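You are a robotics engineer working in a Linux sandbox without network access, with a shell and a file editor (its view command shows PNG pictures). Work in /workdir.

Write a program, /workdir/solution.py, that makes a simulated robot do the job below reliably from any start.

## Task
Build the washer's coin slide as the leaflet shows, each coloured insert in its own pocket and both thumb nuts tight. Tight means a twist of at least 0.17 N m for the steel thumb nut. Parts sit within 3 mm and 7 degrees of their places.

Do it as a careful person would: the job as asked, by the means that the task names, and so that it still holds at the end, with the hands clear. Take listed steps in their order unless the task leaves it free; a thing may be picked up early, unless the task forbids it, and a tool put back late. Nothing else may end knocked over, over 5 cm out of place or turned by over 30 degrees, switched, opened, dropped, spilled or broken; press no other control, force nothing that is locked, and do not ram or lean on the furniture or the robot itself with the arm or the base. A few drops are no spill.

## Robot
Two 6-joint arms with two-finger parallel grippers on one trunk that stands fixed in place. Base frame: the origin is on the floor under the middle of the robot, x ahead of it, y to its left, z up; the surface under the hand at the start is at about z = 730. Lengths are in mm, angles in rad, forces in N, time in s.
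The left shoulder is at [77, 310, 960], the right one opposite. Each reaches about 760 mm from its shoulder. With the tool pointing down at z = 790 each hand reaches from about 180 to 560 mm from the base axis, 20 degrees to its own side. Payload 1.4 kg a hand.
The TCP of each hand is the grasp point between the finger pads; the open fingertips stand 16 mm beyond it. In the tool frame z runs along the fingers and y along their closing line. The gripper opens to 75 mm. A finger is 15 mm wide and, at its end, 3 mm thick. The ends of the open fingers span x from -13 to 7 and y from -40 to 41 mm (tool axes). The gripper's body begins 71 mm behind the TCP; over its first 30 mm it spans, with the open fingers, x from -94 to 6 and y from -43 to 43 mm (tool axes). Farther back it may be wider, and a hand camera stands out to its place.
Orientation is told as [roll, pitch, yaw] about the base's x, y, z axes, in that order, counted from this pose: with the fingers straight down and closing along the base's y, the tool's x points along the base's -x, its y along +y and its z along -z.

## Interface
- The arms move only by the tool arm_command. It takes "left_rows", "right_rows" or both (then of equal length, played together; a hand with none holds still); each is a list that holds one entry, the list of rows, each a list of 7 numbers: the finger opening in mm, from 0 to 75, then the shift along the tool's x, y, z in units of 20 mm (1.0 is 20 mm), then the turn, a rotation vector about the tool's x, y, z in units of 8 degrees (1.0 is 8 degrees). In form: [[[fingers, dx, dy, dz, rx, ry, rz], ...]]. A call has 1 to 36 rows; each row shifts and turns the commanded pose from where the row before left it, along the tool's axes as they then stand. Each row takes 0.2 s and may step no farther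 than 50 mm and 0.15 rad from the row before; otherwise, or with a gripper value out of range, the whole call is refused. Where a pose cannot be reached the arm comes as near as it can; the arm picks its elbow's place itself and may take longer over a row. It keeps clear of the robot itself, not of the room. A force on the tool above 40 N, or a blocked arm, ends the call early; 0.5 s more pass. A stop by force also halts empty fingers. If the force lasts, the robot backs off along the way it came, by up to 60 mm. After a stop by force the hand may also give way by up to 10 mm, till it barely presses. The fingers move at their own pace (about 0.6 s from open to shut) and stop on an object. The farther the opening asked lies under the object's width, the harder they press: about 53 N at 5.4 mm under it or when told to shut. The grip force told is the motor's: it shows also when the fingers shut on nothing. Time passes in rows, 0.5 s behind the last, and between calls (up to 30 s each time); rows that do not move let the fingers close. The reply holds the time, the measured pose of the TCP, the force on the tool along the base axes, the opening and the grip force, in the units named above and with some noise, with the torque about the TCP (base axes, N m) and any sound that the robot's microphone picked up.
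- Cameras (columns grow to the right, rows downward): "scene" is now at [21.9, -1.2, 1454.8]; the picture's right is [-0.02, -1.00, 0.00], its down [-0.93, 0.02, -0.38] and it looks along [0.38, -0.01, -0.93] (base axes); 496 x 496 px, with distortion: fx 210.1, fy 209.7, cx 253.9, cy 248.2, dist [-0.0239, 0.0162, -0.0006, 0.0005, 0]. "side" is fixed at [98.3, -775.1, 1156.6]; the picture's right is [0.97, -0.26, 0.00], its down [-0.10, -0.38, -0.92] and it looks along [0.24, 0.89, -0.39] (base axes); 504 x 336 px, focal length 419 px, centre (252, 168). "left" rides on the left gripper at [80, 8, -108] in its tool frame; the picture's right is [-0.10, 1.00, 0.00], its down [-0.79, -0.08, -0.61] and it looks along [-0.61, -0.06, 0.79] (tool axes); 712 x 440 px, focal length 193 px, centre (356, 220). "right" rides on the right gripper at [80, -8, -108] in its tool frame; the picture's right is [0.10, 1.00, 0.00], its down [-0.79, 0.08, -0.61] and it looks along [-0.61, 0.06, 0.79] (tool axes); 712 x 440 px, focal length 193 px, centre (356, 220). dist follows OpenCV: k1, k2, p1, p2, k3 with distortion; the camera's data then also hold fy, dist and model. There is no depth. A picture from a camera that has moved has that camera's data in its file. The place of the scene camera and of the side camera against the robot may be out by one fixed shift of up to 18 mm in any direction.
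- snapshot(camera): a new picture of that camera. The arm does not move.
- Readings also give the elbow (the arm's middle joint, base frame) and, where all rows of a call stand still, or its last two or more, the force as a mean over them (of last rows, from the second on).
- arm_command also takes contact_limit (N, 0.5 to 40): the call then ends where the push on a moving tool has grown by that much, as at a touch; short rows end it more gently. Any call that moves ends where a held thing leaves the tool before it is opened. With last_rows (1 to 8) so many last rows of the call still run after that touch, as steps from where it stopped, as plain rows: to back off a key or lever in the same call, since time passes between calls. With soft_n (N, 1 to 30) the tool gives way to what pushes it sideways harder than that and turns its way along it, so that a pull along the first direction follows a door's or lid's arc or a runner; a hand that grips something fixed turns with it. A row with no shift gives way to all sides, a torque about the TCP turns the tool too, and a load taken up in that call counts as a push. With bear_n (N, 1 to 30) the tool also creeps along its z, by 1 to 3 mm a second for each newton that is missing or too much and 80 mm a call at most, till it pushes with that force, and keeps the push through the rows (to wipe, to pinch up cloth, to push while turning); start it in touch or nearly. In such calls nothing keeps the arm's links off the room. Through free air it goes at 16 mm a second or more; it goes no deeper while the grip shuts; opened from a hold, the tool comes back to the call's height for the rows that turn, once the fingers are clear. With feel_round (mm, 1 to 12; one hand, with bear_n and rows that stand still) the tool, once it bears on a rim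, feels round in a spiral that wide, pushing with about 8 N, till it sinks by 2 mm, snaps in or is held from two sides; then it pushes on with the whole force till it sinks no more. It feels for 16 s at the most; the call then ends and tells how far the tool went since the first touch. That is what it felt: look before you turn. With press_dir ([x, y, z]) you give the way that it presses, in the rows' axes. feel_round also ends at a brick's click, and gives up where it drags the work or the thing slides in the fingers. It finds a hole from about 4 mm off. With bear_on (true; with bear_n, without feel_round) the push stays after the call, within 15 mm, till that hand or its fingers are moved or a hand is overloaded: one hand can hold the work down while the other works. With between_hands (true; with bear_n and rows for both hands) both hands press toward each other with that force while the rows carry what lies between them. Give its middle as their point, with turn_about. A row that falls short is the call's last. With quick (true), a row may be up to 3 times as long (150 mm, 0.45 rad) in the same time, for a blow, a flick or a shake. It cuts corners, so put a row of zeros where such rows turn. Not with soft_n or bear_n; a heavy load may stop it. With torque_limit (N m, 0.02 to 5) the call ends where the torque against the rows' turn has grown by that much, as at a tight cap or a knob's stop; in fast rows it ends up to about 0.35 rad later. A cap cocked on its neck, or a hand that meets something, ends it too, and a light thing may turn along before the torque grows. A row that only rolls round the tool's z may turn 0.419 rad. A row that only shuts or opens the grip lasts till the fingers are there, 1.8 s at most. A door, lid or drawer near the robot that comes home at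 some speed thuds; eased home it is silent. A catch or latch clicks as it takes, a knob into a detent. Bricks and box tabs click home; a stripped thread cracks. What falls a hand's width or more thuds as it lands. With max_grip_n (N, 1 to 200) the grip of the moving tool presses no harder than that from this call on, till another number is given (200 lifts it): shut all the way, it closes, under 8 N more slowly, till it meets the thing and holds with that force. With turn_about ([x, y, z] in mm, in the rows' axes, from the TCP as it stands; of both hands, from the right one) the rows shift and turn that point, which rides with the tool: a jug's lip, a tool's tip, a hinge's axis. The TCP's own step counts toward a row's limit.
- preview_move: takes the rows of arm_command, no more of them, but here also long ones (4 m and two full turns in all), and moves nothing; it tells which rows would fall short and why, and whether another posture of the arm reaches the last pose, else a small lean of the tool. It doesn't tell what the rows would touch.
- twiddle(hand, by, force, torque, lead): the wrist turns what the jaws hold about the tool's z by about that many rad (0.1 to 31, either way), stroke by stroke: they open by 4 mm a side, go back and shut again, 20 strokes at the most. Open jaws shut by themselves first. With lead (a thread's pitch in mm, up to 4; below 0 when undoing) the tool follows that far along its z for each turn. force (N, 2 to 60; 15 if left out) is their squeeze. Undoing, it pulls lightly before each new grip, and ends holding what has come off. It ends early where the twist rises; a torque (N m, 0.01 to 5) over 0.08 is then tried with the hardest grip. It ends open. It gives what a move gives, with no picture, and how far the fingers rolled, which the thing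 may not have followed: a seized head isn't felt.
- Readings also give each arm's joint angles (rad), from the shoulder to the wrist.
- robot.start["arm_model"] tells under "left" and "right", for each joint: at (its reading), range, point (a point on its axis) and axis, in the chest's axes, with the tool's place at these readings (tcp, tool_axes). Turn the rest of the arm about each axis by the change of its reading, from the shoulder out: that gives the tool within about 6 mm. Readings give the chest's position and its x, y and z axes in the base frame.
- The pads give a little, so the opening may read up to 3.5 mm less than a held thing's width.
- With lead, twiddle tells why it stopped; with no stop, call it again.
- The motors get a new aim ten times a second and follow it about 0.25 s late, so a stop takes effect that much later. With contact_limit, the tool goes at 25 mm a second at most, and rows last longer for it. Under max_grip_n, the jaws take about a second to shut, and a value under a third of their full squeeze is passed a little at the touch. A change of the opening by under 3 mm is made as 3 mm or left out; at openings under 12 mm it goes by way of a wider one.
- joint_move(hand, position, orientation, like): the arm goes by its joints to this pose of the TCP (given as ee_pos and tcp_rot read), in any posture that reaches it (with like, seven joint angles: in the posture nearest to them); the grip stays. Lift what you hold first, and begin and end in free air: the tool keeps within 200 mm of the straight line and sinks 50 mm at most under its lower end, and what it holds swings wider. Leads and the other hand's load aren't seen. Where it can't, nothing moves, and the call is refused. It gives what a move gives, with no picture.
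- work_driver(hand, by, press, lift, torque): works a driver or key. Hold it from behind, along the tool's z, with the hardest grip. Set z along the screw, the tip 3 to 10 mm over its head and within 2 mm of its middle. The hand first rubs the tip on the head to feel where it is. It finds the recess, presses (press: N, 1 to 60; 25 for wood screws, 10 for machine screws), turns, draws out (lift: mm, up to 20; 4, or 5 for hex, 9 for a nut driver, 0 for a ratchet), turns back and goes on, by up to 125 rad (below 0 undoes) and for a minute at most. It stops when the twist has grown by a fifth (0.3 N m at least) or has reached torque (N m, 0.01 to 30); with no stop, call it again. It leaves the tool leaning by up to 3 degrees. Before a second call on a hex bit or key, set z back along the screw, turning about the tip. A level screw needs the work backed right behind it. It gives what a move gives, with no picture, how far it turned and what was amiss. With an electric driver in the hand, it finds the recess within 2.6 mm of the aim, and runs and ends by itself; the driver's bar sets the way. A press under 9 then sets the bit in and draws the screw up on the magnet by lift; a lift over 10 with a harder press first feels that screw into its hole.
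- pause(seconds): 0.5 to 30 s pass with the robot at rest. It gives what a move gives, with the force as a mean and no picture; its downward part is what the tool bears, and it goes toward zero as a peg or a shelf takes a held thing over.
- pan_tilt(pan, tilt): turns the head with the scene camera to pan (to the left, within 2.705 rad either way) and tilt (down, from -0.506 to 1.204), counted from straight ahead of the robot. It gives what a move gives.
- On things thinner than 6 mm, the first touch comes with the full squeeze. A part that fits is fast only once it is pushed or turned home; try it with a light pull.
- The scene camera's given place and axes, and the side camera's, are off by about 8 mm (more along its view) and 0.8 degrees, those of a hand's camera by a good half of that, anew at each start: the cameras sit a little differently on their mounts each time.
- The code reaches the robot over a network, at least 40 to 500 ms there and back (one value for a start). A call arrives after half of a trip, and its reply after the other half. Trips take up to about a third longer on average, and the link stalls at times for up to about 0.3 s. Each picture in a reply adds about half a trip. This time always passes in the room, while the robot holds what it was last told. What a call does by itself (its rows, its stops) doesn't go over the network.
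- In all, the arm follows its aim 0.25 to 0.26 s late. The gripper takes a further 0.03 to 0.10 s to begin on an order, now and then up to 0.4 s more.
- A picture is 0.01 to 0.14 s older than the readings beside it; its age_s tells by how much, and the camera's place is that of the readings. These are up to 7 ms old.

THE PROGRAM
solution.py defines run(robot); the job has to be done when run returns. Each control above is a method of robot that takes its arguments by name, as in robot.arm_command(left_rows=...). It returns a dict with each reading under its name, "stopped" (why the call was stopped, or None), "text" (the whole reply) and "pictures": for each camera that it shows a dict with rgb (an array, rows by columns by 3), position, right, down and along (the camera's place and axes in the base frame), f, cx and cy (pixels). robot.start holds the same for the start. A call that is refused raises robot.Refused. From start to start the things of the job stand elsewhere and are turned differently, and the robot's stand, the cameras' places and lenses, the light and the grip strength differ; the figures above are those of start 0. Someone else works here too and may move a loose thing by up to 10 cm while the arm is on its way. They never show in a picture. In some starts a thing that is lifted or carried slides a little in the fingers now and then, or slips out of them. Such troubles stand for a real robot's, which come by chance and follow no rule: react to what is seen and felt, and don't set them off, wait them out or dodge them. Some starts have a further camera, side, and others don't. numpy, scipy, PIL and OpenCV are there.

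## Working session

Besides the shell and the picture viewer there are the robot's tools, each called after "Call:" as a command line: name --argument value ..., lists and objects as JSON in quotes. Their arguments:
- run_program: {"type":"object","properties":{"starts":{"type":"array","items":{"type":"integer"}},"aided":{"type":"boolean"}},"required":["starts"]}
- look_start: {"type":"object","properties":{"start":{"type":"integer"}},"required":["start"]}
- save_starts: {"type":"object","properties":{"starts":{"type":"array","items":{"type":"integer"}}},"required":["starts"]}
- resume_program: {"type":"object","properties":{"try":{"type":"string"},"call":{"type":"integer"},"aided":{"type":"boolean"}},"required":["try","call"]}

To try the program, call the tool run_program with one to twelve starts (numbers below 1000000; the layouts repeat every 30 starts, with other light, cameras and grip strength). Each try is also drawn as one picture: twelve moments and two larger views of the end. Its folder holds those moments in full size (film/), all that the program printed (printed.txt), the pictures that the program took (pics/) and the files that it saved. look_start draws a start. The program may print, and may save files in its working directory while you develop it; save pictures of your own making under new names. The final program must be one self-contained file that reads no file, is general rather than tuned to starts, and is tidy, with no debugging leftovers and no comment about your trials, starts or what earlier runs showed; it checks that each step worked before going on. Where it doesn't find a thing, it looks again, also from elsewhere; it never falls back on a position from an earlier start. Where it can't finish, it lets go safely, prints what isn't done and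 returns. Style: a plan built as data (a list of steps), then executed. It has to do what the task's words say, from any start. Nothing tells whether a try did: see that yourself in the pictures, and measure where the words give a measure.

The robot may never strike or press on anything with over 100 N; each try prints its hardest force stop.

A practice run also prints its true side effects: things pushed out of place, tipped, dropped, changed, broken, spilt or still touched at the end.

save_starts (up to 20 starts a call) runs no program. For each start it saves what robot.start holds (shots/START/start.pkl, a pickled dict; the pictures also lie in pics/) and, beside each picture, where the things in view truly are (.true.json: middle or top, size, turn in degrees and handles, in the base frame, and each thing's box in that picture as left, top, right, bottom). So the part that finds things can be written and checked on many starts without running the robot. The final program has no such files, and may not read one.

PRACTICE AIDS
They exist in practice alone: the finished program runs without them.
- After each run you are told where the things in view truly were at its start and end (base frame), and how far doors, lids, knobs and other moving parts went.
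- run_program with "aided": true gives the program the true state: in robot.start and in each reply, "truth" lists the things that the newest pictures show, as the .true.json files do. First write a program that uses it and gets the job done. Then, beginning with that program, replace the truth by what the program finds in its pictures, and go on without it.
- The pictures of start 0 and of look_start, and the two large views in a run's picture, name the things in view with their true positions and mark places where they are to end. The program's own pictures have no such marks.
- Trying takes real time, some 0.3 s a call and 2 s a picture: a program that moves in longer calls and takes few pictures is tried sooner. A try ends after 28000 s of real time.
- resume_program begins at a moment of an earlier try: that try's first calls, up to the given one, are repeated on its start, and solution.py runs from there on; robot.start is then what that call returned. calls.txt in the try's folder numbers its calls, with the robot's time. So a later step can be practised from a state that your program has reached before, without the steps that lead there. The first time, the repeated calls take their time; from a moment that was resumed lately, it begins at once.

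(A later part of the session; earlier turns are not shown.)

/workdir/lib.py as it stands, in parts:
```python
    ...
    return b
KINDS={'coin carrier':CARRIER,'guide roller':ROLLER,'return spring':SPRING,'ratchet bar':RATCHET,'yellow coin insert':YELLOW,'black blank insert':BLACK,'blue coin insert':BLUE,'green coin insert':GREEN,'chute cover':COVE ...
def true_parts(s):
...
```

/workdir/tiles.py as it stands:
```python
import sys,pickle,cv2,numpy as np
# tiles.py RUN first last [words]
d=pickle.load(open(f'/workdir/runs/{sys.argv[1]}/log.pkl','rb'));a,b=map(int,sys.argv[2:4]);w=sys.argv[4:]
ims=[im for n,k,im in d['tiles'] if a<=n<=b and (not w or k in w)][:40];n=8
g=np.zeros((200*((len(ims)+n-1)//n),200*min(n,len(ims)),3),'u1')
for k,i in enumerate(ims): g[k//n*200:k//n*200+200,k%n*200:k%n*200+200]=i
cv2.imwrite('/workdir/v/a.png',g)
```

```bash
cd /workdir && head -75 runs/019_start2/notes.txt | sed 's/guide roller//'
```

```text
54 missing []
54 MOVE  left [10 162 9] True 0.64 18.00 [-0.26 -0.00 -0.97] [-0.26 0.00 -0.97]
58 refit  0.55 [-0.30 -0.18 -0.05] #30(0.67)
58 over [-4.7 0.6 -1.9|0.3 0.7 -1.4]
61 refit  0.52 [0.18 -0.15 0.03] #31(0.62)
61 at [-0.7 0.6 1.3|0.4 0.2 -0.0]
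62 width 17.00 18.00 26.40
63 closed 0.38 [0.01 -0.01 -0.06] [0.00 -0.00 -0.00] #32(0.60)
66 hold 0.38 0.39 [-0.08 0.00 -0.05] [-0.50 0.02 0.14] [0.00 0.01 -0.00] #33(0.68)
66 arrive [-1.2 1.2 -2.6|0.2 0.2 1.3]
68 hold 0.26 0.28 [-0.09 0.00 -0.06] [-0.49 0.01 0.07] [-0.00 0.01 0.00] #34(0.67)
68 hover [1.1 -1.5 0.5|-0.4 -0.1 -0.2]
72 hold 0.26 0.31 [-0.07 0.00 -0.05] [-0.50 0.01 -0.03] [-0.00 0.02 0.00] #35(0.67)
72 hover [0.1 0.7 -0.5|0.2 0.1 1.0]
76 hold 0.31 0.34 [-0.09 0.00 -0.06] [-0.46 0.02 0.01] [-0.00 0.01 0.00] #36(0.67)
76 hover [-0.4 -0.1 -0.1|-0.1 0.1 -0.3]
78 hold 0.23 0.29 [-0.08 -0.00 -0.05] [-0.40 0.03 -0.19] [-0.00 0.01 -0.00] #37(0.68)
78 down [0.1 -0.1 6.4|-0.3 -0.4 -0.0]
80 hold 0.17 0.33 [0.01 -0.00 0.01] [-0.24 -0.01 -0.05] [0.00 0.04 -0.00] #38(0.63)
80 seated [-0.2 -0.3 -0.4|-2.5 -0.7 -0.0]
83 refit  0.44 [0.47 -0.56 0.32] #39(0.70)
83 placed [0.5 -0.6 0.3|0.2 -0.0 0.0]
83 MOVE  left [42 295 9] True 1.36 18.00 [-0.50 -0.00 -0.87] [-0.50 -0.00 -0.87]
86 refit  0.51 [0.03 0.04 0.04] #40(0.69)
86 over [-1.9 0.8 -0.7|0.3 1.3 -0.9]
89 refit  0.48 [-0.13 0.11 0.03] #41(0.66)
89 at [-2.1 1.2 -2.5|0.7 0.2 -0.4]
91 refit  0.43 [-0.04 -0.16 -0.00] #42(0.65)
91 at [-1.0 -0.9 -0.6|0.3 -0.3 -0.4]
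92 width 17.00 18.00 26.50
93 closed 0.32 [0.06 -0.01 -0.27] [-0.00 -0.00 0.00] #43(0.62)
96 hold 0.44 0.50 [-0.09 0.01 -0.05] [-0.30 0.04 -0.21] [-0.00 0.02 0.00] #44(0.72)
96 arrive [2.0 -1.3 4.5|-0.0 -0.3 1.0]
98 hold 0.35 0.40 [-0.05 0.00 -0.03] [-0.20 0.06 -0.39] [-0.00 0.01 0.00] #45(0.74)
98 hover [-1.5 -0.6 -1.0|-0.1 0.5 -0.1]
102 hold 0.39 0.45 [-0.07 0.01 -0.04] [-0.35 0.06 -0.33] [-0.00 0.00 0.00] #46(0.74)
102 hover [0.1 0.1 0.2|0.1 -0.1 -0.4]
104 hold 0.38 0.36 [-0.07 0.00 -0.05] [-0.44 0.03 0.05] [-0.00 -0.01 0.00] #47(0.71)
104 down [0.3 0.2 7.7|-0.0 -0.3 0.1]
106 hold 0.22 0.23 [-0.00 0.00 -0.00] [-0.11 0.04 0.07] [0.00 -0.00 -0.00] #48(0.67)
106 seated [-0.3 0.3 -0.0|0.0 -0.1 0.0]
109 refit  0.34 [0.48 0.05 -0.08] #49(0.73)
109 placed [0.5 0.1 -0.1|0.2 0.1 0.0]
109 MOVE  left [82 273 9] True 0.55 18.00 [0.13 -0.00 -0.99] [0.13 0.00 -0.99]
112 refit  0.68 [0.26 -0.57 0.02] #50(0.69)
112 over [-4.5 -2.3 -1.8|-0.3 0.4 -0.9]
115 refit  0.67 [-0.13 -0.04 0.07] #51(0.66)
115 at [-0.6 -0.8 -0.6|0.4 0.1 0.3]
116 width 16.80 18.00 26.40
117 closed 0.49 [-0.01 0.09 0.05] [-0.00 -0.00 0.00] #52(0.65)
120 hold 0.48 0.50 [-0.01 -0.00 -0.00] [-0.23 -0.01 0.23] [0.00 -0.01 0.00] #53(0.72)
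120 arrive [0.7 0.8 -1.3|0.3 0.0 -0.2]
122 hold 0.42 0.44 [-0.02 -0.00 -0.00] [-0.45 -0.05 0.47] [0.00 -0.02 0.00] #54(0.71)
122 hover [-0.9 -0.2 -4.0|-0.0 0.3 0.0]
124 hold 0.44 0.47 [-0.01 -0.00 0.00] [-0.44 -0.04 0.54] [0.00 -0.01 0.00] #55(0.70)
124 hover [0.2 0.0 -0.8|-0.1 -0.4 -0.9]
126 hold 0.40 0.39 [-0.02 0.01 -0.00] [-0.59 0.04 0.58] [-0.00 -0.02 -0.00] #56(0.69)
126 down [-0.0 0.1 7.8|-0.1 -0.5 0.3]
128 hold 0.52 0.53 [-0.02 0.00 -0.01] [-0.19 0.02 -0.12] [-0.00 -0.02 -0.00] #57(0.66)
128 seated [-0.4 0.3 0.2|-0.0 0.2 0.0]
131 refit  0.53 [-0.48 0.38 0.04] #58(0.73)
131 placed [-0.5 0.4 0.0|-0.0 -0.1 0.0]
131 MOVE  left [105 226 9] True 0.61 18.00 [-0.26 -0.00 -0.97] [-0.26 -0.00 -0.97]
134 refit  0.64 [-0.14 -0.35 0.03] #59(0.68)
134 over [-1.4 -4.4 -0.6|-0.6 0.2 0.5]
137 refit  0.41 [0.03 -0.00 0.03] #60(0.60)
137 at [-0.3 0.8 -0.8|0.0 -0.1 0.0]
138 width 17.00 18.00 25.80
139 closed 0.33 [0.02 -0.05 -0.03] [-0.00 -0.00 -0.00] #61(0.62)
142 hold 0.40 0.48 [-0.06 -0.00 -0.03] [-0.56 0.03 0.11] [0.00 0.02 -0.00] #62(0.75)
142 arrive [-1.1 0.4 -1.8|0.1 0.3 1.3]
144 hold 0.27 0.34 [-0.04 -0.00 -0.03] [-0.67 0.04 0.25] [0.00 0.02 -0.00] #63(0.75)
144 hover [0.3 -1.1 1.0|-0.4 -0.2 0.2]
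148 hold 0.28 0.34 [-0.03 -0.01 -0.02] [-0.69 0.07 0.28] [0.00 0.02 -0.00] #64(0.74)
148 hover [0.2 -0.6 -0.8|-0.8 -0.7 0.1]
```

```bash
cd /workdir && grep -v -e hold -e refit runs/019_start6/notes.txt | sed 's/guide roller//' | head -40; python tiles.py 019_start6 30 53
```

```text
55 missing []
55 MOVE  right [107 -80 9] True 2.36 18.00 [-0.71 -0.00 -0.71] [-0.71 0.00 -0.71]
58 over [1.1 -0.7 0.9|0.2 -0.2 -0.9]
62 at [-1.9 -0.5 -4.0|-0.3 0.2 0.0]
65 at [-0.1 -0.0 1.8|-0.1 -0.5 0.1]
68 at [-1.8 -0.9 0.2|-0.0 0.1 0.2]
69 width 16.80 18.00 29.50
70 closed 0.34 [-0.05 0.01 0.08] [0.00 -0.00 -0.00] #34(0.59)
73 arrive [3.7 2.1 -2.6|-0.1 -0.2 1.6]
75 hover [-0.5 -1.2 -0.2|-0.2 -0.3 -0.2]
79 hover [0.8 -0.3 0.7|-0.1 -0.7 -0.1]
81 hover [0.3 0.0 0.5|-0.3 -0.5 0.6]
83 down [-1.9 -1.0 0.3|-0.4 0.0 0.4]
85 hover [-0.2 0.1 -6.0|-0.3 -0.1 0.3]
88 hover [0.0 -0.0 0.4|-0.1 -0.3 -0.1]
90 down [0.1 0.4 10.6|0.2 -0.5 0.1]
92 seated [-0.7 0.2 -0.1|0.2 0.2 0.3]
95 placed [0.4 0.1 0.2|-0.2 -0.3 -0.0]
95 MOVE  left [101 212 9] True 1.70 18.00 [-0.71 0.00 -0.71] [-0.71 -0.00 -0.71]
99 over [-2.0 -0.8 -2.1|0.2 0.5 0.9]
102 at [-0.7 -0.9 -1.9|0.1 0.2 -4.6]
105 at [0.4 0.6 -0.2|-1.3 1.6 0.5]
106 width 17.20 18.00 30.30
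107 closed 0.34 [0.12 0.04 -0.35] [0.00 0.00 -0.00] #48(0.57)
110 arrive [3.4 -1.6 4.2|-0.2 -0.0 -1.4]
112 hover [0.2 1.1 -3.1|0.4 0.1 0.2]
116 hover [-0.1 -0.5 -1.5|0.0 0.2 -0.1]
118 down [-0.8 0.8 7.8|0.1 0.2 -0.0]
120 seated [-0.8 0.9 1.0|0.2 0.2 -0.0]
123 placed [0.0 -0.0 -0.2|-0.5 -0.5 0.0]
123 MOVE  left [-69 286 9] True 0.61 18.00 [-0.26 0.00 -0.97] [-0.26 -0.00 -0.97]
126 over [-3.5 1.4 -2.9|0.8 0.2 1.6]
131 at [-2.2 -0.5 -1.4|-0.2 0.0 -1.4]
132 width 16.80 18.00 28.70
133 closed 0.30 [0.03 0.05 -0.21] [-0.00 -0.00 0.00] #57(0.69)
136 arrive [1.0 1.9 1.0|0.0 -0.5 -0.5]
138 hover [-0.0 -1.1 -2.5|-0.1 -0.1 -0.1]
142 hover [-0.9 0.8 -0.8|0.5 0.1 -0.1]
146 hover [0.5 -0.4 -0.9|0.4 0.1 0.2]
148 down [0.6 0.7 8.6|0.4 -0.4 0.1]
```

View /workdir/v/a.png

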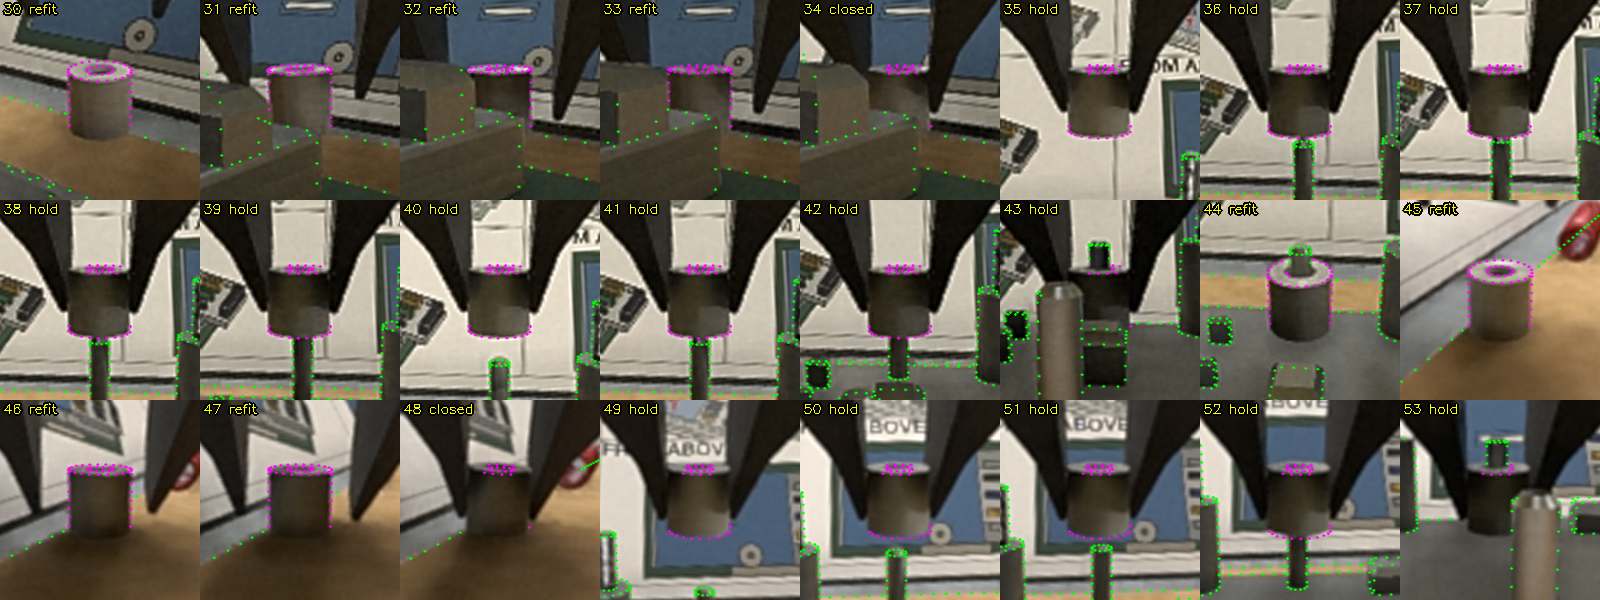

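```bash
cd /workdir && ls && wc -l src/*.py && cat mk.sh && cat src/a_geom.py src/b_shape.py
```

```text
__pycache__
ba0.pkl
ba1.py
ba2.py
exp_a.py
exp_joint.py
exp_joint2.py
exp_play.py
exp_survey.py
f1.py
finger.pkl
g0.pkl
g1.pkl
g2.pkl
g3.pkl
gauge.py
geo.py
h1.py
h2.py
hpar.pkl
kfit.pkl
kfit.py
kfit2.py
kfit3.py
kin.py
lib.py
match0.pkl
mk.sh
mont.py
o2.py
ortho.py
p1.py
p2.pkl
p2.py
p3.py
p4.py
p5.py
p6.py
pics
play.pkl
plot.py
reach1.py
rect_leaf.py
runs
shots
solution.py
src
start0
t1.py
t10.py
t11.py
t12.py
t13.py
t14.py
t15.py
t16.py
t17.py
t18.py
t19.py
t2.py
t20.py
t21.py
t22.py
t23.py
t24.py
t25.py
t26.py
t27.log
t27.py
t28.py
t29.py
t3.py
t30.py
t31.py
t32.py
t33.py
t34.py
t4.py
t5.py
t6.py
t7.py
t8.py
t9.py
tiles.py
tstat.py
v
vtools.py
zoom.py
  141 src/a_geom.py
  139 src/b_shape.py
  162 src/c_models.py
  118 src/c_parts.py
  295 src/d_vision.py
  287 src/e_arm.py
   59 src/f_views.py
  204 src/g_find.py
  170 src/h_bench.py
  111 src/i_plan.py
  177 src/j_work.py
   26 src/k_steps.py
   56 src/x_dev.py
 1945 total
#!/bin/bash
cd /workdir; cat src/[a-w]_*.py src/x_dev.py "$@" > solution.py; python -m py_compile solution.py
import copy
import itertools
import math
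from functools import lru_cache
from itertools import product

import numpy as np
import cv2
from scipy.spatial.transform import Rotation

# ---------------------------------------------------------------- poses

DEG = math.pi / 180
UP = np.array([0.0, 0.0, 1.0])
HOME = np.eye(4)
LEVEL = np.eye(6)[[0, 1, 5]]
TOOL_DOWN = np.diag([-1.0, 1.0, -1.0])


def rot(vector):
    return cv2.Rodrigues(np.asarray(vector, float))[0]


def rotvec(matrix):
    return Rotation.from_matrix(matrix).as_rotvec()


def rx(a):
    return rot([a, 0, 0])


def ry(a):
    return rot([0, a, 0])


def rz(a):
    return rot([0, 0, a])


def pose(position=(0, 0, 0), turn=None):
    T = np.eye(4)
    T[:3, 3] = position
    if turn is not None:
        T[:3, :3] = turn
    return T


def inv(T):
    return pose(-T[:3, :3].T @ T[:3, 3], T[:3, :3].T)


def apply(T, points):
    return np.asarray(points, float) @ T[:3, :3].T + T[:3, 3]


def nudged(T, twist, pivot):
    """T shifted by twist[:3] and turned by twist[3:] about the pivot."""
    turn = rot(twist[3:])
    return pose(turn @ (T[:3, 3] - pivot) + pivot + twist[:3], turn @ T[:3, :3])


def twist_between(T, T0, pivot):
    """The twist about the pivot that takes T0 to T."""
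    D = T @ inv(T0)
    return np.r_[apply(D, pivot) - pivot, rotvec(D[:3, :3])]


def unit(v):
    v = np.asarray(v, float)
    return v / (np.linalg.norm(v, axis=-1, keepdims=True) + 1e-12)


def wrap(a):
    return (a + math.pi) % (2 * math.pi) - math.pi


def tool_turn(yaw, tilt=0.0):
    """Fingers down, closing level; they lean by tilt toward the heading yaw."""
    return rz(yaw) @ ry(-tilt) @ TOOL_DOWN


# ---------------------------------------------------------------- kinematics

SIDE = {"left": 1.0, "right": -1.0}
JOINT_LOW = np.array([-2.583, -1.536, 0.035, -1.536, 0.035, -2.059])
JOINT_HIGH = np.array([3.019, 2.059, 3.054, 1.536, 3.107, 2.059])
UPPER_ARM, FOREARM, FOREARM_BEND = 264.0, math.hypot(245, 60), math.atan2(60, 245)
WRIST, WRIST_TO_TCP = 74.0, np.array([44.0, 0.0, 166.2])


def chain(hand, q):
    """Tool pose, and a point and the axis of each joint, at the joint angles q."""
    s = SIDE[hand]
    R = rz(-s * q[0])
    foot = np.array([60.0, 300.0 * s, 960.0])
    pitch_axis = R[:, 1]
    shoulder = foot + 20 * R[:, 0]
    elbow = shoulder + R @ ry(q[1]) @ [0, 0, UPPER_ARM]
    cuff = elbow + R @ ry(q[1] + q[2] - FOREARM_BEND) @ [0, 0, FOREARM]
    R = R @ ry(q[1] + q[2] + q[3])
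    wrist = cuff + WRIST * R[:, 2]
    swing_axis = -s * R[:, 0]
    R = R @ rx(-s * q[4]) @ ry(q[5])
    roll_axis = R[:, 1]
    R = R @ rx(s * math.pi / 2)
    points = np.array([foot, shoulder, elbow, cuff, wrist, wrist])
    axes = np.array([[0, 0, -s], pitch_axis, pitch_axis, pitch_axis, swing_axis, roll_axis])
    return pose(wrist + R @ WRIST_TO_TCP, R), points, axes


def forward(hand, q):
    return chain(hand, q)[0]


def jacobian(hand, q):
    T, points, axes = chain(hand, q)
    return np.vstack([np.cross(axes, T[:3, 3] - points).T, axes.T])


def inverse(hand, T, offsets=np.zeros(6)):
    """Joint readings for tool poses (..., 4, 4), and how far (rad) they stay inside the limits."""
    s = SIDE[hand]
    R = T[..., :3, :3]
    w = T[..., :3, 3] - R @ WRIST_TO_TCP - [60.0, 300.0 * s, 960.0]
    heading = np.arctan2(w[..., 1], w[..., 0])
    c, n = np.cos(heading)[..., None], np.sin(heading)[..., None]
    out, side, up = c * R[..., 0, :] + n * R[..., 1, :], c * R[..., 1, :] - n * R[..., 0, :], R[..., 2, :]
    pitch = np.arctan2(out[..., 2], up[..., 2]) % (2 * math.pi)
    swing = np.arccos(np.clip(-s * side[..., 2], -1, 1))
    across = np.cos(pitch)[..., None] * out - np.sin(pitch)[..., None] * up
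    roll = np.arctan2(s * across[..., 1], across[..., 0])
    a = np.hypot(w[..., 0], w[..., 1]) - 20 - WRIST * np.sin(pitch)
    b = w[..., 2] - WRIST * np.cos(pitch)
    cos_bend = (a * a + b * b - UPPER_ARM ** 2 - FOREARM ** 2) / (2 * UPPER_ARM * FOREARM)
    bend = np.arccos(np.clip(cos_bend, -1, 1))
    lift = np.arctan2(a, b) - np.arctan2(FOREARM * np.sin(bend), UPPER_ARM + FOREARM * np.cos(bend))
    elbow = bend + FOREARM_BEND
    q = np.stack([-s * heading, lift, elbow, pitch - lift - elbow, swing, roll], -1) - offsets
    room = np.minimum(q - JOINT_LOW, JOINT_HIGH - q).min(-1)
    stretch = bend - np.maximum(cos_bend - 1, 0) - 0.2 - max(offsets[2], 0)
    return q, np.minimum(room, stretch)


# ---------------------------------------------------------------- shapes and their edges

FACES = 12


def rectangle(x0, x1, y0, y1):
    return np.array([[x0, y0], [x1, y0], [x1, y1], [x0, y1]], float)


def circle(x, y, radius, count):
    a = (np.arange(count) + 0.5) * 2 * math.pi / count
    return np.c_[x + radius * np.cos(a), y + radius * np.sin(a)]


def raised(outline, z):
    return np.c_[outline, np.full(len(outline), z)]


class Shape:
    """A rigid thing made of convex solids, with points sampled along the edges that a camera sees.

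    A row of edges holds: point, tangent, length of edge per point, depth of its recess, two face normals."""

    def __init__(self, spacing):
        self.spacing = spacing
        self.solids = []
        self.edges = np.zeros((0, 14))
        self.posts = np.zeros((0, 6))

    def steps(self, length, least=1):
        count = max(least, int(length / self.spacing + 0.77))
        return (np.arange(count)[:, None] + 0.5) / count

    def line(self, a, b, normal, other):
        length = np.linalg.norm(b - a)
        t = self.steps(length)
        rest = np.r_[(b - a) / length, length / len(t), 0, normal, other]
        self.edges = np.vstack([self.edges, np.c_[a + t * (b - a), np.tile(rest, (len(t), 1))]])

    def solid(self, low, high, edges=("low", "high", "side")):
        """The convex solid between two outlines."""
        corners, count = np.vstack([low, high]), len(low)
        middle = corners.mean(0)
        cap = np.cross(low[1] - low[0], low[2] - low[1])
        normals = unit(np.vstack([np.cross(np.roll(low, -1, 0) - low, high - low), cap, cap]))
        points = np.vstack([low, low[0], high[0]])
        normals *= np.sign(((points - middle) * normals).sum(1))[:, None]
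        planes = np.c_[normals, -(normals * points).sum(1)]
        self.solids.append((planes, corners, middle, np.linalg.norm(corners - middle, axis=1).max()))
        for i, j in zip(range(count), np.roll(range(count), -1)):
            if "low" in edges:
                self.line(low[i], low[j], normals[i], normals[count])
            if "high" in edges:
                self.line(high[i], high[j], normals[i], normals[count + 1])
            if "side" in edges:
                self.line(low[j], high[j], normals[i], normals[j])
        return self

    def box(self, x0, x1, y0, y1, z0, z1, chamfer=0.0, **options):
        """A box, whose foot may be chamfered."""
        outline, c = rectangle(x0, x1, y0, y1), chamfer
        if c:
            self.solid(raised(rectangle(x0 + c, x1 - c, y0 + c, y1 - c), z0), raised(outline, z0 + c),
                       ("low", "side"))
        return self.solid(raised(outline, z0 + c), raised(outline, z1), **options)

    def rim(self, x0, x1, y0, y1, z):
        """The outline of a pocket or a label in a level face."""
        points = raised(rectangle(x0, x1, y0, y1), z)
        for a, b in zip(points, np.roll(points, -1, 0)):
            self.line(a, b, UP, UP)
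        return self

    def ring(self, x, y, radius, z, facing=1.0, outer=False, recess=0.0):
        count = len(self.steps(2 * math.pi * radius, 12))
        out, normal = raised(circle(0, 0, 1, count), 0), np.tile(facing * UP, (count, 1))
        sizes = np.tile([2 * math.pi * radius / count, recess], (count, 1))
        rows = np.c_[[x, y, z] + radius * out, np.cross(UP, out), sizes, normal, out if outer else normal]
        self.edges = np.vstack([self.edges, rows])
        return self

    def post(self, x, y, radius, z0, z1):
        """An upright cylinder."""
        outline = circle(x, y, radius, FACES)
        self.solid(raised(outline, z0), raised(outline, z1), ())
        t = self.steps(z1 - z0).ravel()
        rows = [[x, y, z0 + s * (z1 - z0), radius, side, (z1 - z0) / len(t)] for s in t for side in (-1, 1)]
        self.posts = np.vstack([self.posts, rows])
        return self.ring(x, y, radius, z0, -1, outer=True).ring(x, y, radius, z1, 1, outer=True)

    def skin(self):
        """Points along the edges of all the solids, and across their undersides."""
        points = []
        for _, corners, _, _ in self.solids:
            low, high = np.split(corners, 2)
            for a, b in zip(np.vstack([low, high, low, low[:2]]),
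                            np.vstack([np.roll(low, 1, 0), np.roll(high, 1, 0), high, low[len(low) // 2:][:2]])):
                points.append(np.linspace(a, b, int(np.linalg.norm(b - a) / (1.3 * self.spacing)) + 2))
        return np.unique(np.vstack(points).round(2), axis=0)

    def seen_from(self, eye):
        """Point, tangent and length of each bit of edge that the shape shows to the eye."""
        e, p = self.edges, self.posts
        to_eye = unit(eye - e[:, :3])
        e = e[np.maximum((to_eye * e[:, 8:11]).sum(1), (to_eye * e[:, 11:14]).sum(1)) > 0.05]
        away = eye[:2] - p[:, :2]
        ratio = np.minimum(p[:, 3] / (np.hypot(*away.T) + 1e-9), 1)
        a = np.arctan2(away[:, 1], away[:, 0]) + p[:, 4] * np.arccos(ratio)
        flanks = np.c_[p[:, :3] + p[:, 3:4] * np.c_[np.cos(a), np.sin(a), 0 * a],
                       np.tile(UP, (len(p), 1)), p[:, 5]][ratio < 0.8]
        tested = np.vstack([e[:, :3] + e[:, 7:8] * e[:, 8:11], flanks[:, :3]])
        return np.vstack([e[:, :7], flanks])[~self.hides(tested, eye, -0.25)]

    def hides(self, points, eye, grow):
        """Which of the points lie behind or inside the shape, seen from the eye."""
        hidden = np.zeros(len(points), bool)
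        rays = points - eye
        lengths = (rays * rays).sum(1) + 1e-9
        for planes, _, middle, reach in self.solids:
            offset = middle - eye
            along = rays @ offset
            share = np.clip(along / lengths, 0, 1)
            gap = offset @ offset - share * (2 * along - share * lengths)
            near = np.flatnonzero(gap < (reach + 2 * max(grow, 0)) ** 2)
            if len(near):
                a = points[near] @ planes[:, :3].T + planes[:, 3] - grow
                b = planes[:, :3] @ eye + planes[:, 3] - grow
                t = a / np.where(a == b, 1e-9, a - b)
                enter = np.where(a > 0, np.where(b < 0, t, 2), 0).max(1)
                leave = np.where((a <= 0) & (b > 0), t, 1).min(1)
                hidden[near[enter < leave]] = True
        return hidden

    def holds(self, points, grow):
        """Which of the points (..., 3) lie inside the shape."""
        return np.any([(points @ planes[:, :3].T + planes[:, 3]).max(-1) < grow
                       for planes, _, _, _ in self.solids], 0)
```

```bash
cd /workdir && cat src/c_models.py src/c_parts.py
```

```text
# ---------------------------------------------------------------- the work place
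# The work frame has its origin on the board, midway between the two studs; x points away from the robot.

BOARD_HEIGHT = 740.0
TABLE_Z, FLOOR_Z = -10.0, 20.0
BOARD = (-230.0, 110.0, -355.0, 305.0)
TABLE = (-257.0, 460.0, -620.0, 580.0)
PLINTH = (-62.0, 62.0, -139.0, 109.0)
HOUSING = (-49.0, 49.0, -126.0, 100.6)
PINS = [(38.6, 30.0), (38.6, -30.0), (-38.6, 30.0), (-38.6, -30.0)]
STUDS = [(40.0, 0.0), (-40.0, 0.0)]
PILLAR_TOP, STUD_TOP = 46.4, 63.3
HOLDER = (-121.8, -290.3)
LABELS = [(-225.1, -211.0, -85.2, 35.0, 0.0), (-60.3, -51.0, -50.2, 20.1, 7.9)]


def fixture_shape():
    """The board with its wooden rests, and the housing on its green plinth."""
    shape = Shape(6.0).box(*BOARD, TABLE_Z, 0).rim(*LABELS[0])
    shape.spacing = 3.5
    for y in (-210.2, -290.2):
        shape.box(-69.6, 49.8, y - 18.8, y + 18.8, 0, 7.8)
        for x in (-60, -10, 40):
            shape.rim(x - 4.8, x + 4.8, y - 13.8, y + 13.8, 7.8)
    x, y = HOLDER
    for side in (-1, 1):
        shape.box(*sorted((x + side * 3.1, x + side * 9.1)), y - 28.1, y + 28.1, 0, 11.6)
        shape.box(x - 3.1, x + 3.1, *sorted((y + side * 22.1, y + side * 28.1)), 0, 11.6, edges=("high",))
    for x0, x1, y in ((-195, -105, 141.8), (-195, -105, 239.8), (-200, -133.2, 33.0), (-200, -133.2, -107.1)):
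        shape.box(x0, x1, y - 3.8, y + 3.8, 0, 7.6)
    shape.box(*PLINTH, 0, 7.9).rim(*LABELS[1]).box(*HOUSING, 7.9, FLOOR_Z)
    shape.box(-49, 49, 92.4, 100.6, FLOOR_Z, 46.0).box(-6.2, 6.2, 21.7, 33.3, FLOOR_Z, 28.8)
    for side in (-1, 1):
        shape.box(*sorted((side * 30.4, side * 36.6)), -126.0, -51.4, FLOOR_Z, 29.0)
    shape.spacing = 2.5
    for x, y in PINS:
        shape.post(x, y, 2.9, FLOOR_Z, 45.0)
    for x, y in STUDS:
        shape.post(x, y, 6.85, FLOOR_Z, PILLAR_TOP).post(x, y, 2.9, PILLAR_TOP, STUD_TOP)
    for x, y in product((-29.1, -9.2, 9.2, 29.1), (52.0, 86.1)):
        shape.box(x - 1.3, x + 1.3, y - 3, y + 3, FLOOR_Z, 27.0)
    for x, y in product((-44.0, -24.0), (143.0, 177.0, 228.0, 262.0)):
        shape.box(x - 1.3, x + 1.3, y - 3, y + 3, 0, 7.3)
    return shape


FIXTURE = fixture_shape()

# ---------------------------------------------------------------- the gripper

# Along a finger: z, x of its back edge, x of its front face, thickness.
FINGER = np.array([[16, -5.0, 5.9, 2.7], [12, -9.2, 5.8, 3.5], [4, -16.3, 6.0, 4.9], [-6, -23.7, 5.5, 7.0],
                   [-18, -36.0, 6.2, 10.2], [-32, -57.0, 6.2, 16.2], [-44, -77.0, 6.0, 21.7],
                   [-54, -92.0, 7.0, 24.2], [-71, -94.0, 7.0, 25.0]])
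FULL_OPENING = 75.0
CAMERA_MOUNT = {"left": pose([80.92, 8.28, -107.58], rot([-0.4969, -0.5476, 1.6012])),
                "right": pose([79.86, -7.46, -107.56], rot([-0.5341, -0.4838, 1.4144]))}


def finger_section(row, side, opening):
    z, back, front, thickness = row
    return raised(rectangle(back, front, side * opening / 2, side * (opening / 2 + thickness)), z)


@lru_cache(maxsize=None)
def gripper_shape(opening):
    """What the gripper hides from its camera, with the outline of its fingers as edges."""
    shape = Shape(2.0).box(-94, 10, -48, 48, -101, -60, edges=()).box(-84, -4, -38, 38, -220, -101, edges=())
    for side in (-1, 1):
        sections = [finger_section(row, side, opening) for row in FINGER]
        for low, high in zip(sections, sections[1:]):
            shape.solid(low, high, ())
        outline = [s[2] for s in sections[6::-1]] + [sections[0][1]]
        outline += [s[0] for s in sections[:5]] if opening > 40 else []
        for a, b in zip(outline, outline[1:]):
            shape.line(a, b, unit([1, 0, -1]), unit([1, 0, -1]))
    return shape


@lru_cache(maxsize=None)
def gripper_points(opening):
    """Points over the gripper and its camera: x, y, z and the level of the terrain that each has to clear."""
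    points = []
    for z in (16, 12, 8, 3, -3, -10, -19, -30, -42, -54, -68):
        back, front, thickness = (np.interp(-z, -FINGER[:, 0], FINGER[:, k]) for k in (1, 2, 3))
        level = 0 if z > -15 else 1
        across = np.linspace(back - 1, front + 0.5, 2 + int((front - back) / (7 + 8 * level)))
        for x, y, side in product(across, (0.8, thickness), (-1, 1)):
            points.append([x, side * (opening / 2 + y), z, level])
    for x, y, z in product((-94, -69, -44, -19, 6), (-43, -15, 15, 43), (-71, -101)):
        points.append([x, y, z, 2])
    for (x, y), z in product(circle(-44, 0, 40, 8), (-130, -165, -200)):
        points.append([x, y, z, 2])
    for x, y, z in product((70, 87, 104), (-20, 0, 20), (-100, -130)):
        points.append([x + (4 if z < -110 else 0), y, z + (x > 100) * -8, 2])
    points += [[x, 0, -120, 2] for x in (25, 48)]
    return np.array(points)


# ---------------------------------------------------------------- heights, for keeping clear of things

GROUND_CORNER, GROUND_CELLS = np.array([-720.0, -800.0]), (1200, 1600)
SIDE_MARGINS, HEIGHT_MARGINS = (1, 4, 10), np.array([0.8, 3.0, 6.0])


def cells(points):
    i = np.clip((points[..., 0] - GROUND_CORNER[0]).astype(np.int32), 0, GROUND_CELLS[0] - 1)
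    return i, np.clip((points[..., 1] - GROUND_CORNER[1]).astype(np.int32), 0, GROUND_CELLS[1] - 1)


def stamp(heights, shape, T):
    """Raises a map of heights (1 mm cells) to the top of the shape."""
    for planes, corners, _, _ in shape.solids:
        corners, planes = apply(T, corners), planes @ inv(T)
        (i0, j0), (i1, j1) = cells(corners.min(0) - 1), cells(corners.max(0) + 2)
        x = (np.arange(i0, i1) + GROUND_CORNER[0] + 0.5)[:, None].astype(np.float32)
        y = (np.arange(j0, j1) + GROUND_CORNER[1] + 0.5)[None, :].astype(np.float32)
        top, bottom = np.full((i1 - i0, j1 - j0), corners[:, 2].max(), np.float32), corners[:, 2].min()
        for a, b, c, d in planes:
            level = -(a * x + b * y + d - 0.3 * math.hypot(a, b)) / (c if abs(c) > 1e-4 else 1e-4)
            top, bottom = (top, np.maximum(bottom, level)) if c <= -1e-4 else (np.minimum(top, level), bottom)
        patch = heights[i0:i1, j0:j1]
        np.maximum(patch, np.where(top >= bottom, top, TABLE_Z), out=patch, casting="unsafe")
    return heights


def height_map(bodies, start=None):
    heights = np.full(GROUND_CELLS, TABLE_Z, np.float32) if start is None else start.copy()
    for shape, T in bodies:
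        stamp(heights, shape, T)
    return heights


class Terrain:
    """A map of heights: as it is, a little shrunk, and widened by a few margins."""

    def __init__(self, heights):
        self.heights, self.supports = heights, cv2.erode(heights, np.ones((3, 3), np.uint8))
        self.levels = np.stack([cv2.dilate(heights, cv2.getStructuringElement(cv2.MORPH_ELLIPSE, (2 * m + 1,) * 2))
                                for m in SIDE_MARGINS])

    def depth(self, poses, points, wider=0):
        """How far the points, carried by each of the poses, would have to rise to be clear."""
        poses, own = poses.astype(np.float32), points[:, 3].astype(int)
        placed = points[:, :3].astype(np.float32) @ poses[..., :3, :3].swapaxes(-1, -2) + poses[..., None, :3, 3]
        i, j = cells(placed)
        return (self.levels[np.minimum(own + wider, 2), i, j] + HEIGHT_MARGINS[own] - placed[..., 2]).max(-1)


def deck_shape():
    """The robot's own deck, mast and shoulders, in the base frame."""
    shape = Shape(50.0).box(-160, 155, -445, 445, 700, 852, edges=()).box(-160, 60, -70, 70, 700, 1400, edges=())
    for y in (-300, 300):
        shape.box(-20, 125, y - 65, y + 65, 700, 1000, edges=())
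    return shape


DECK = deck_shape()
LEAFLET_OUTLINE = np.array([[0, -210, 0], [0, 210, 0], [148.5, 210, 257], [148.5, -210, 257]])
LEAFLET = Shape(50.0).solid(raised(rectangle(-9, 170, -213, 213), TABLE_Z), raised(rectangle(148, 170, -213, 213), 262), ())


# ---------------------------------------------------------------- the parts
# A part's frame has its origin under its middle, and z up as it is built in; round parts have z along their axis.

QUARTER = math.pi / 2


class Kind:
    """A sort of part.

    tint: mean and spread of its redness, blueness and brightness against the board's wood.
    rests: the ways in which it lies, each with the range of headings that look different.
    grips: pairs of faces to hold it by: the axis across them, their block, and points for the pads to aim at.
    flips: half turns that change nothing. lookalikes: turns that change little."""

    def __init__(self, name, shape, tint, rests, grips, flips=(), lookalikes=(), weight=0.0, is_round=False):
        self.name, self.shape, self.tint, self.rests = name, shape, np.reshape(tint, (2, 3)), rests
        self.grips, self.weight, self.is_round = grips, weight, is_round
        self.points = shape.skin()
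        self.middle = (self.points.min(0) + self.points.max(0)) / 2
        self.radius = np.linalg.norm(self.points - self.middle, axis=1).max()
        self.lookalikes = [self.about_middle(turn) for turn in lookalikes]
        spins = np.arange(24 if is_round else 1) * 15 * DEG
        self.symmetries = np.array([self.about_middle(turn @ rz(a)) for turn in (np.eye(3), *flips) for a in spins])

    def about_middle(self, turn):
        return pose(self.middle - turn @ self.middle, turn)

    def likeness(self, tints):
        """From 0 to 1: how well tints (..., 3) agree with the kind's."""
        return 1 / (1 + (((tints - self.tint[0]) / self.tint[1]) ** 2).sum(-1) / 6) ** 2


class Part:
    """One part, where it is, and how sure that is (the covariance of a twist about its middle)."""

    def __init__(self, kind, T, doubt=None, fit=0.0):
        self.kind, self.T, self.doubt, self.fit = kind, T, doubt, fit
        self.resting, self.built_in, self.inspected, self.in_view = True, False, False, None

    def body(self):
        return self.kind.shape, self.T

    def middle(self):
        return apply(self.T, self.kind.middle)


def roller_shape():
    return Shape(2.5).post(0, 0, 9, 0, 18).ring(0, 0, 3.7, 18).ring(0, 0, 3.7, 0, -1)


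def carrier_shape():
    shape = Shape(3.5).box(-101, 101, -29, 29, 0, 13.7, chamfer=1.7).box(87.8, 101, -23.1, 23.1, 13.7, 34)
    shape.rim(-90.8, -77.1, -7, 7, 13.7).rim(-67, -15, -6.64, 6.64, 13.7)
    for x, y in product((7, 53), (-19, 0, 19)):
        shape.rim(x - 13.5, x + 13.5, y - 4.6, y + 4.6, 13.7)
    return shape


def ratchet_shape():
    shape = Shape(2.5).box(-25.5, 25.5, -6, 6, 0, 18.2, chamfer=1.5, edges=("low", "side"))
    for x in (-25.5, 25.5):
        shape.line(np.array([x, -6, 18.2]), np.array([x, 6, 18.2]), UP, np.array([np.sign(x), 0, 0]))
    for x in np.arange(-21, 22, 6):
        shape.solid(raised(rectangle(x - 3, x + 3, -6, 6), 19), raised(rectangle(x - 1, x + 1, -6, 6), 21),
                    ("side", "high"))
    return shape


def insert_shape(slotted):
    shape = Shape(2.0).box(-13, 13, -4, 4, 0, 27, chamfer=1.5)
    return shape.rim(-11.5, 11.5, -2, 2, 27) if slotted else shape


def cover_shape():
    shape = Shape(4.0).box(-71, 71, -50, 50, 0, 6).box(-39, 12.8, -8, 8, 6, 26).rim(-35.1, 8.9, -3.05, 3.05, 26)
    return shape.ring(26, 40, 3.75, 6).ring(26, -40, 3.75, 6)


def nut_shape():
    return Shape(2.5).post(0, 0, 7, 0, 5.6).post(0, 0, 12.3, 5.6, 16.3).ring(0, 0, 2.6, 16.3).ring(0, 0, 2.6, 0, -1)


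def along(axis, *places):
    return [place * np.eye(3)[axis] for place in places]


UPRIGHT, ON_FACE, ON_SIDE, ON_HEAD = np.eye(3), rx(QUARTER), ry(QUARTER), rx(math.pi)
HALF_TURN = [rz(math.pi)]
SLAB = dict(rests=[(UPRIGHT, math.pi), (ON_FACE, QUARTER)], lookalikes=[ry(k * QUARTER) for k in (1, 2, 3)])
INSERT_BLOCK, PLATE_BLOCK = (-13, 13, -4, 4, 1.5, 27), (-21.5, 21.5, -2.5, 2.5, 0, 42)

ROLLER = Kind("guide roller", roller_shape(), [-0.15, 0.25, 0.0, 0.06, 0.08, 0.2], [(UPRIGHT, 0), (ON_SIDE, math.pi)],
              [(1, (-3.5, 3.5, -9, 9, 0, 18), along(2, 9, 12))], flips=[ON_HEAD], is_round=True)
CARRIER = Kind("coin carrier", carrier_shape(), [-0.16, 0.2, -0.3, 0.1, 0.15, 0.5], [(UPRIGHT, 2 * math.pi)],
               [(1, (-101, 101, -29, 29, 1.7, 13.7), [(x, 0, 8) for x in (6, -2, 14)])], lookalikes=HALF_TURN)
RATCHET = Kind("ratchet bar", ratchet_shape(), [0.1, -0.5, -0.75, 0.1, 0.18, 0.35],
               [(UPRIGHT, math.pi), (ON_FACE, math.pi)],
               [(axis, (-25.5, 25.5, -6, 6, 1.5, 19), along(2, 11, 15, 7)) for axis in (1, 0)],
               flips=HALF_TURN, lookalikes=[ON_HEAD])
SPRING = Kind("return spring", Shape(2.5).post(0, 0, 7.5, 0, 43), [0.5, 0.14, -0.9, 0.2, 0.15, 0.3], [(ON_SIDE, math.pi)],
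              [(1, (-3.5, 3.5, -7.5, 7.5, 0, 43), along(2, 21.5, 26, 32))], flips=[ON_HEAD], is_round=True)
YELLOW, BLUE, GREEN, BLACK = (
    Kind(name + " insert", insert_shape(name != "black"), tint, flips=HALF_TURN, **SLAB,
         grips=[(0, INSERT_BLOCK, along(2, 19, 14, 23)), (1, INSERT_BLOCK, along(2, 19, 14, 23)),
                (2, (-13, 13, -4, 4, 0, 27), along(2, 13.5))])
    for name, tint in (("yellow", [0.05, -0.8, -0.4, 0.1, 0.2, 0.35]), ("blue", [-0.33, 0.65, -0.8, 0.15, 0.17, 0.35]),
                       ("green", [-0.6, -0.14, -0.55, 0.15, 0.15, 0.35]),
                       ("black", [-0.06, 0.12, -1.15, 0.11, 0.14, 0.35])))
COVER = Kind("chute cover", cover_shape(), [-0.44, 0.55, -0.1, 0.1, 0.1, 0.3], [(UPRIGHT, 2 * math.pi)],
             [(0, (-39, 12.8, -8, 8, 6, 26), [(-13.1, 0, 16)]), (1, (-39, 12.8, -8, 8, 6, 26), [(-2, 0, 16)])],
             lookalikes=HALF_TURN)
NUT = Kind("thumb nut", nut_shape(), [-0.1, 0.15, -0.45, 0.1, 0.17, 0.4],
           [(UPRIGHT, 0), (ON_HEAD, 0), (ON_SIDE, 2 * math.pi), (ry(46.6 * DEG), 2 * math.pi)],
           [(1, (-4.5, 4.5, -12.3, 12.3, 5.6, 16.3), along(2, 11))], lookalikes=[ON_HEAD], is_round=True)
PLATE = Kind("price plate", Shape(2.5).box(*PLATE_BLOCK), [-0.05, 0.14, -0.15, 0.1, 0.12, 0.3], **SLAB,
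             grips=[(axis, PLATE_BLOCK, along(2, 30, 35)) for axis in (1, 0)])
```

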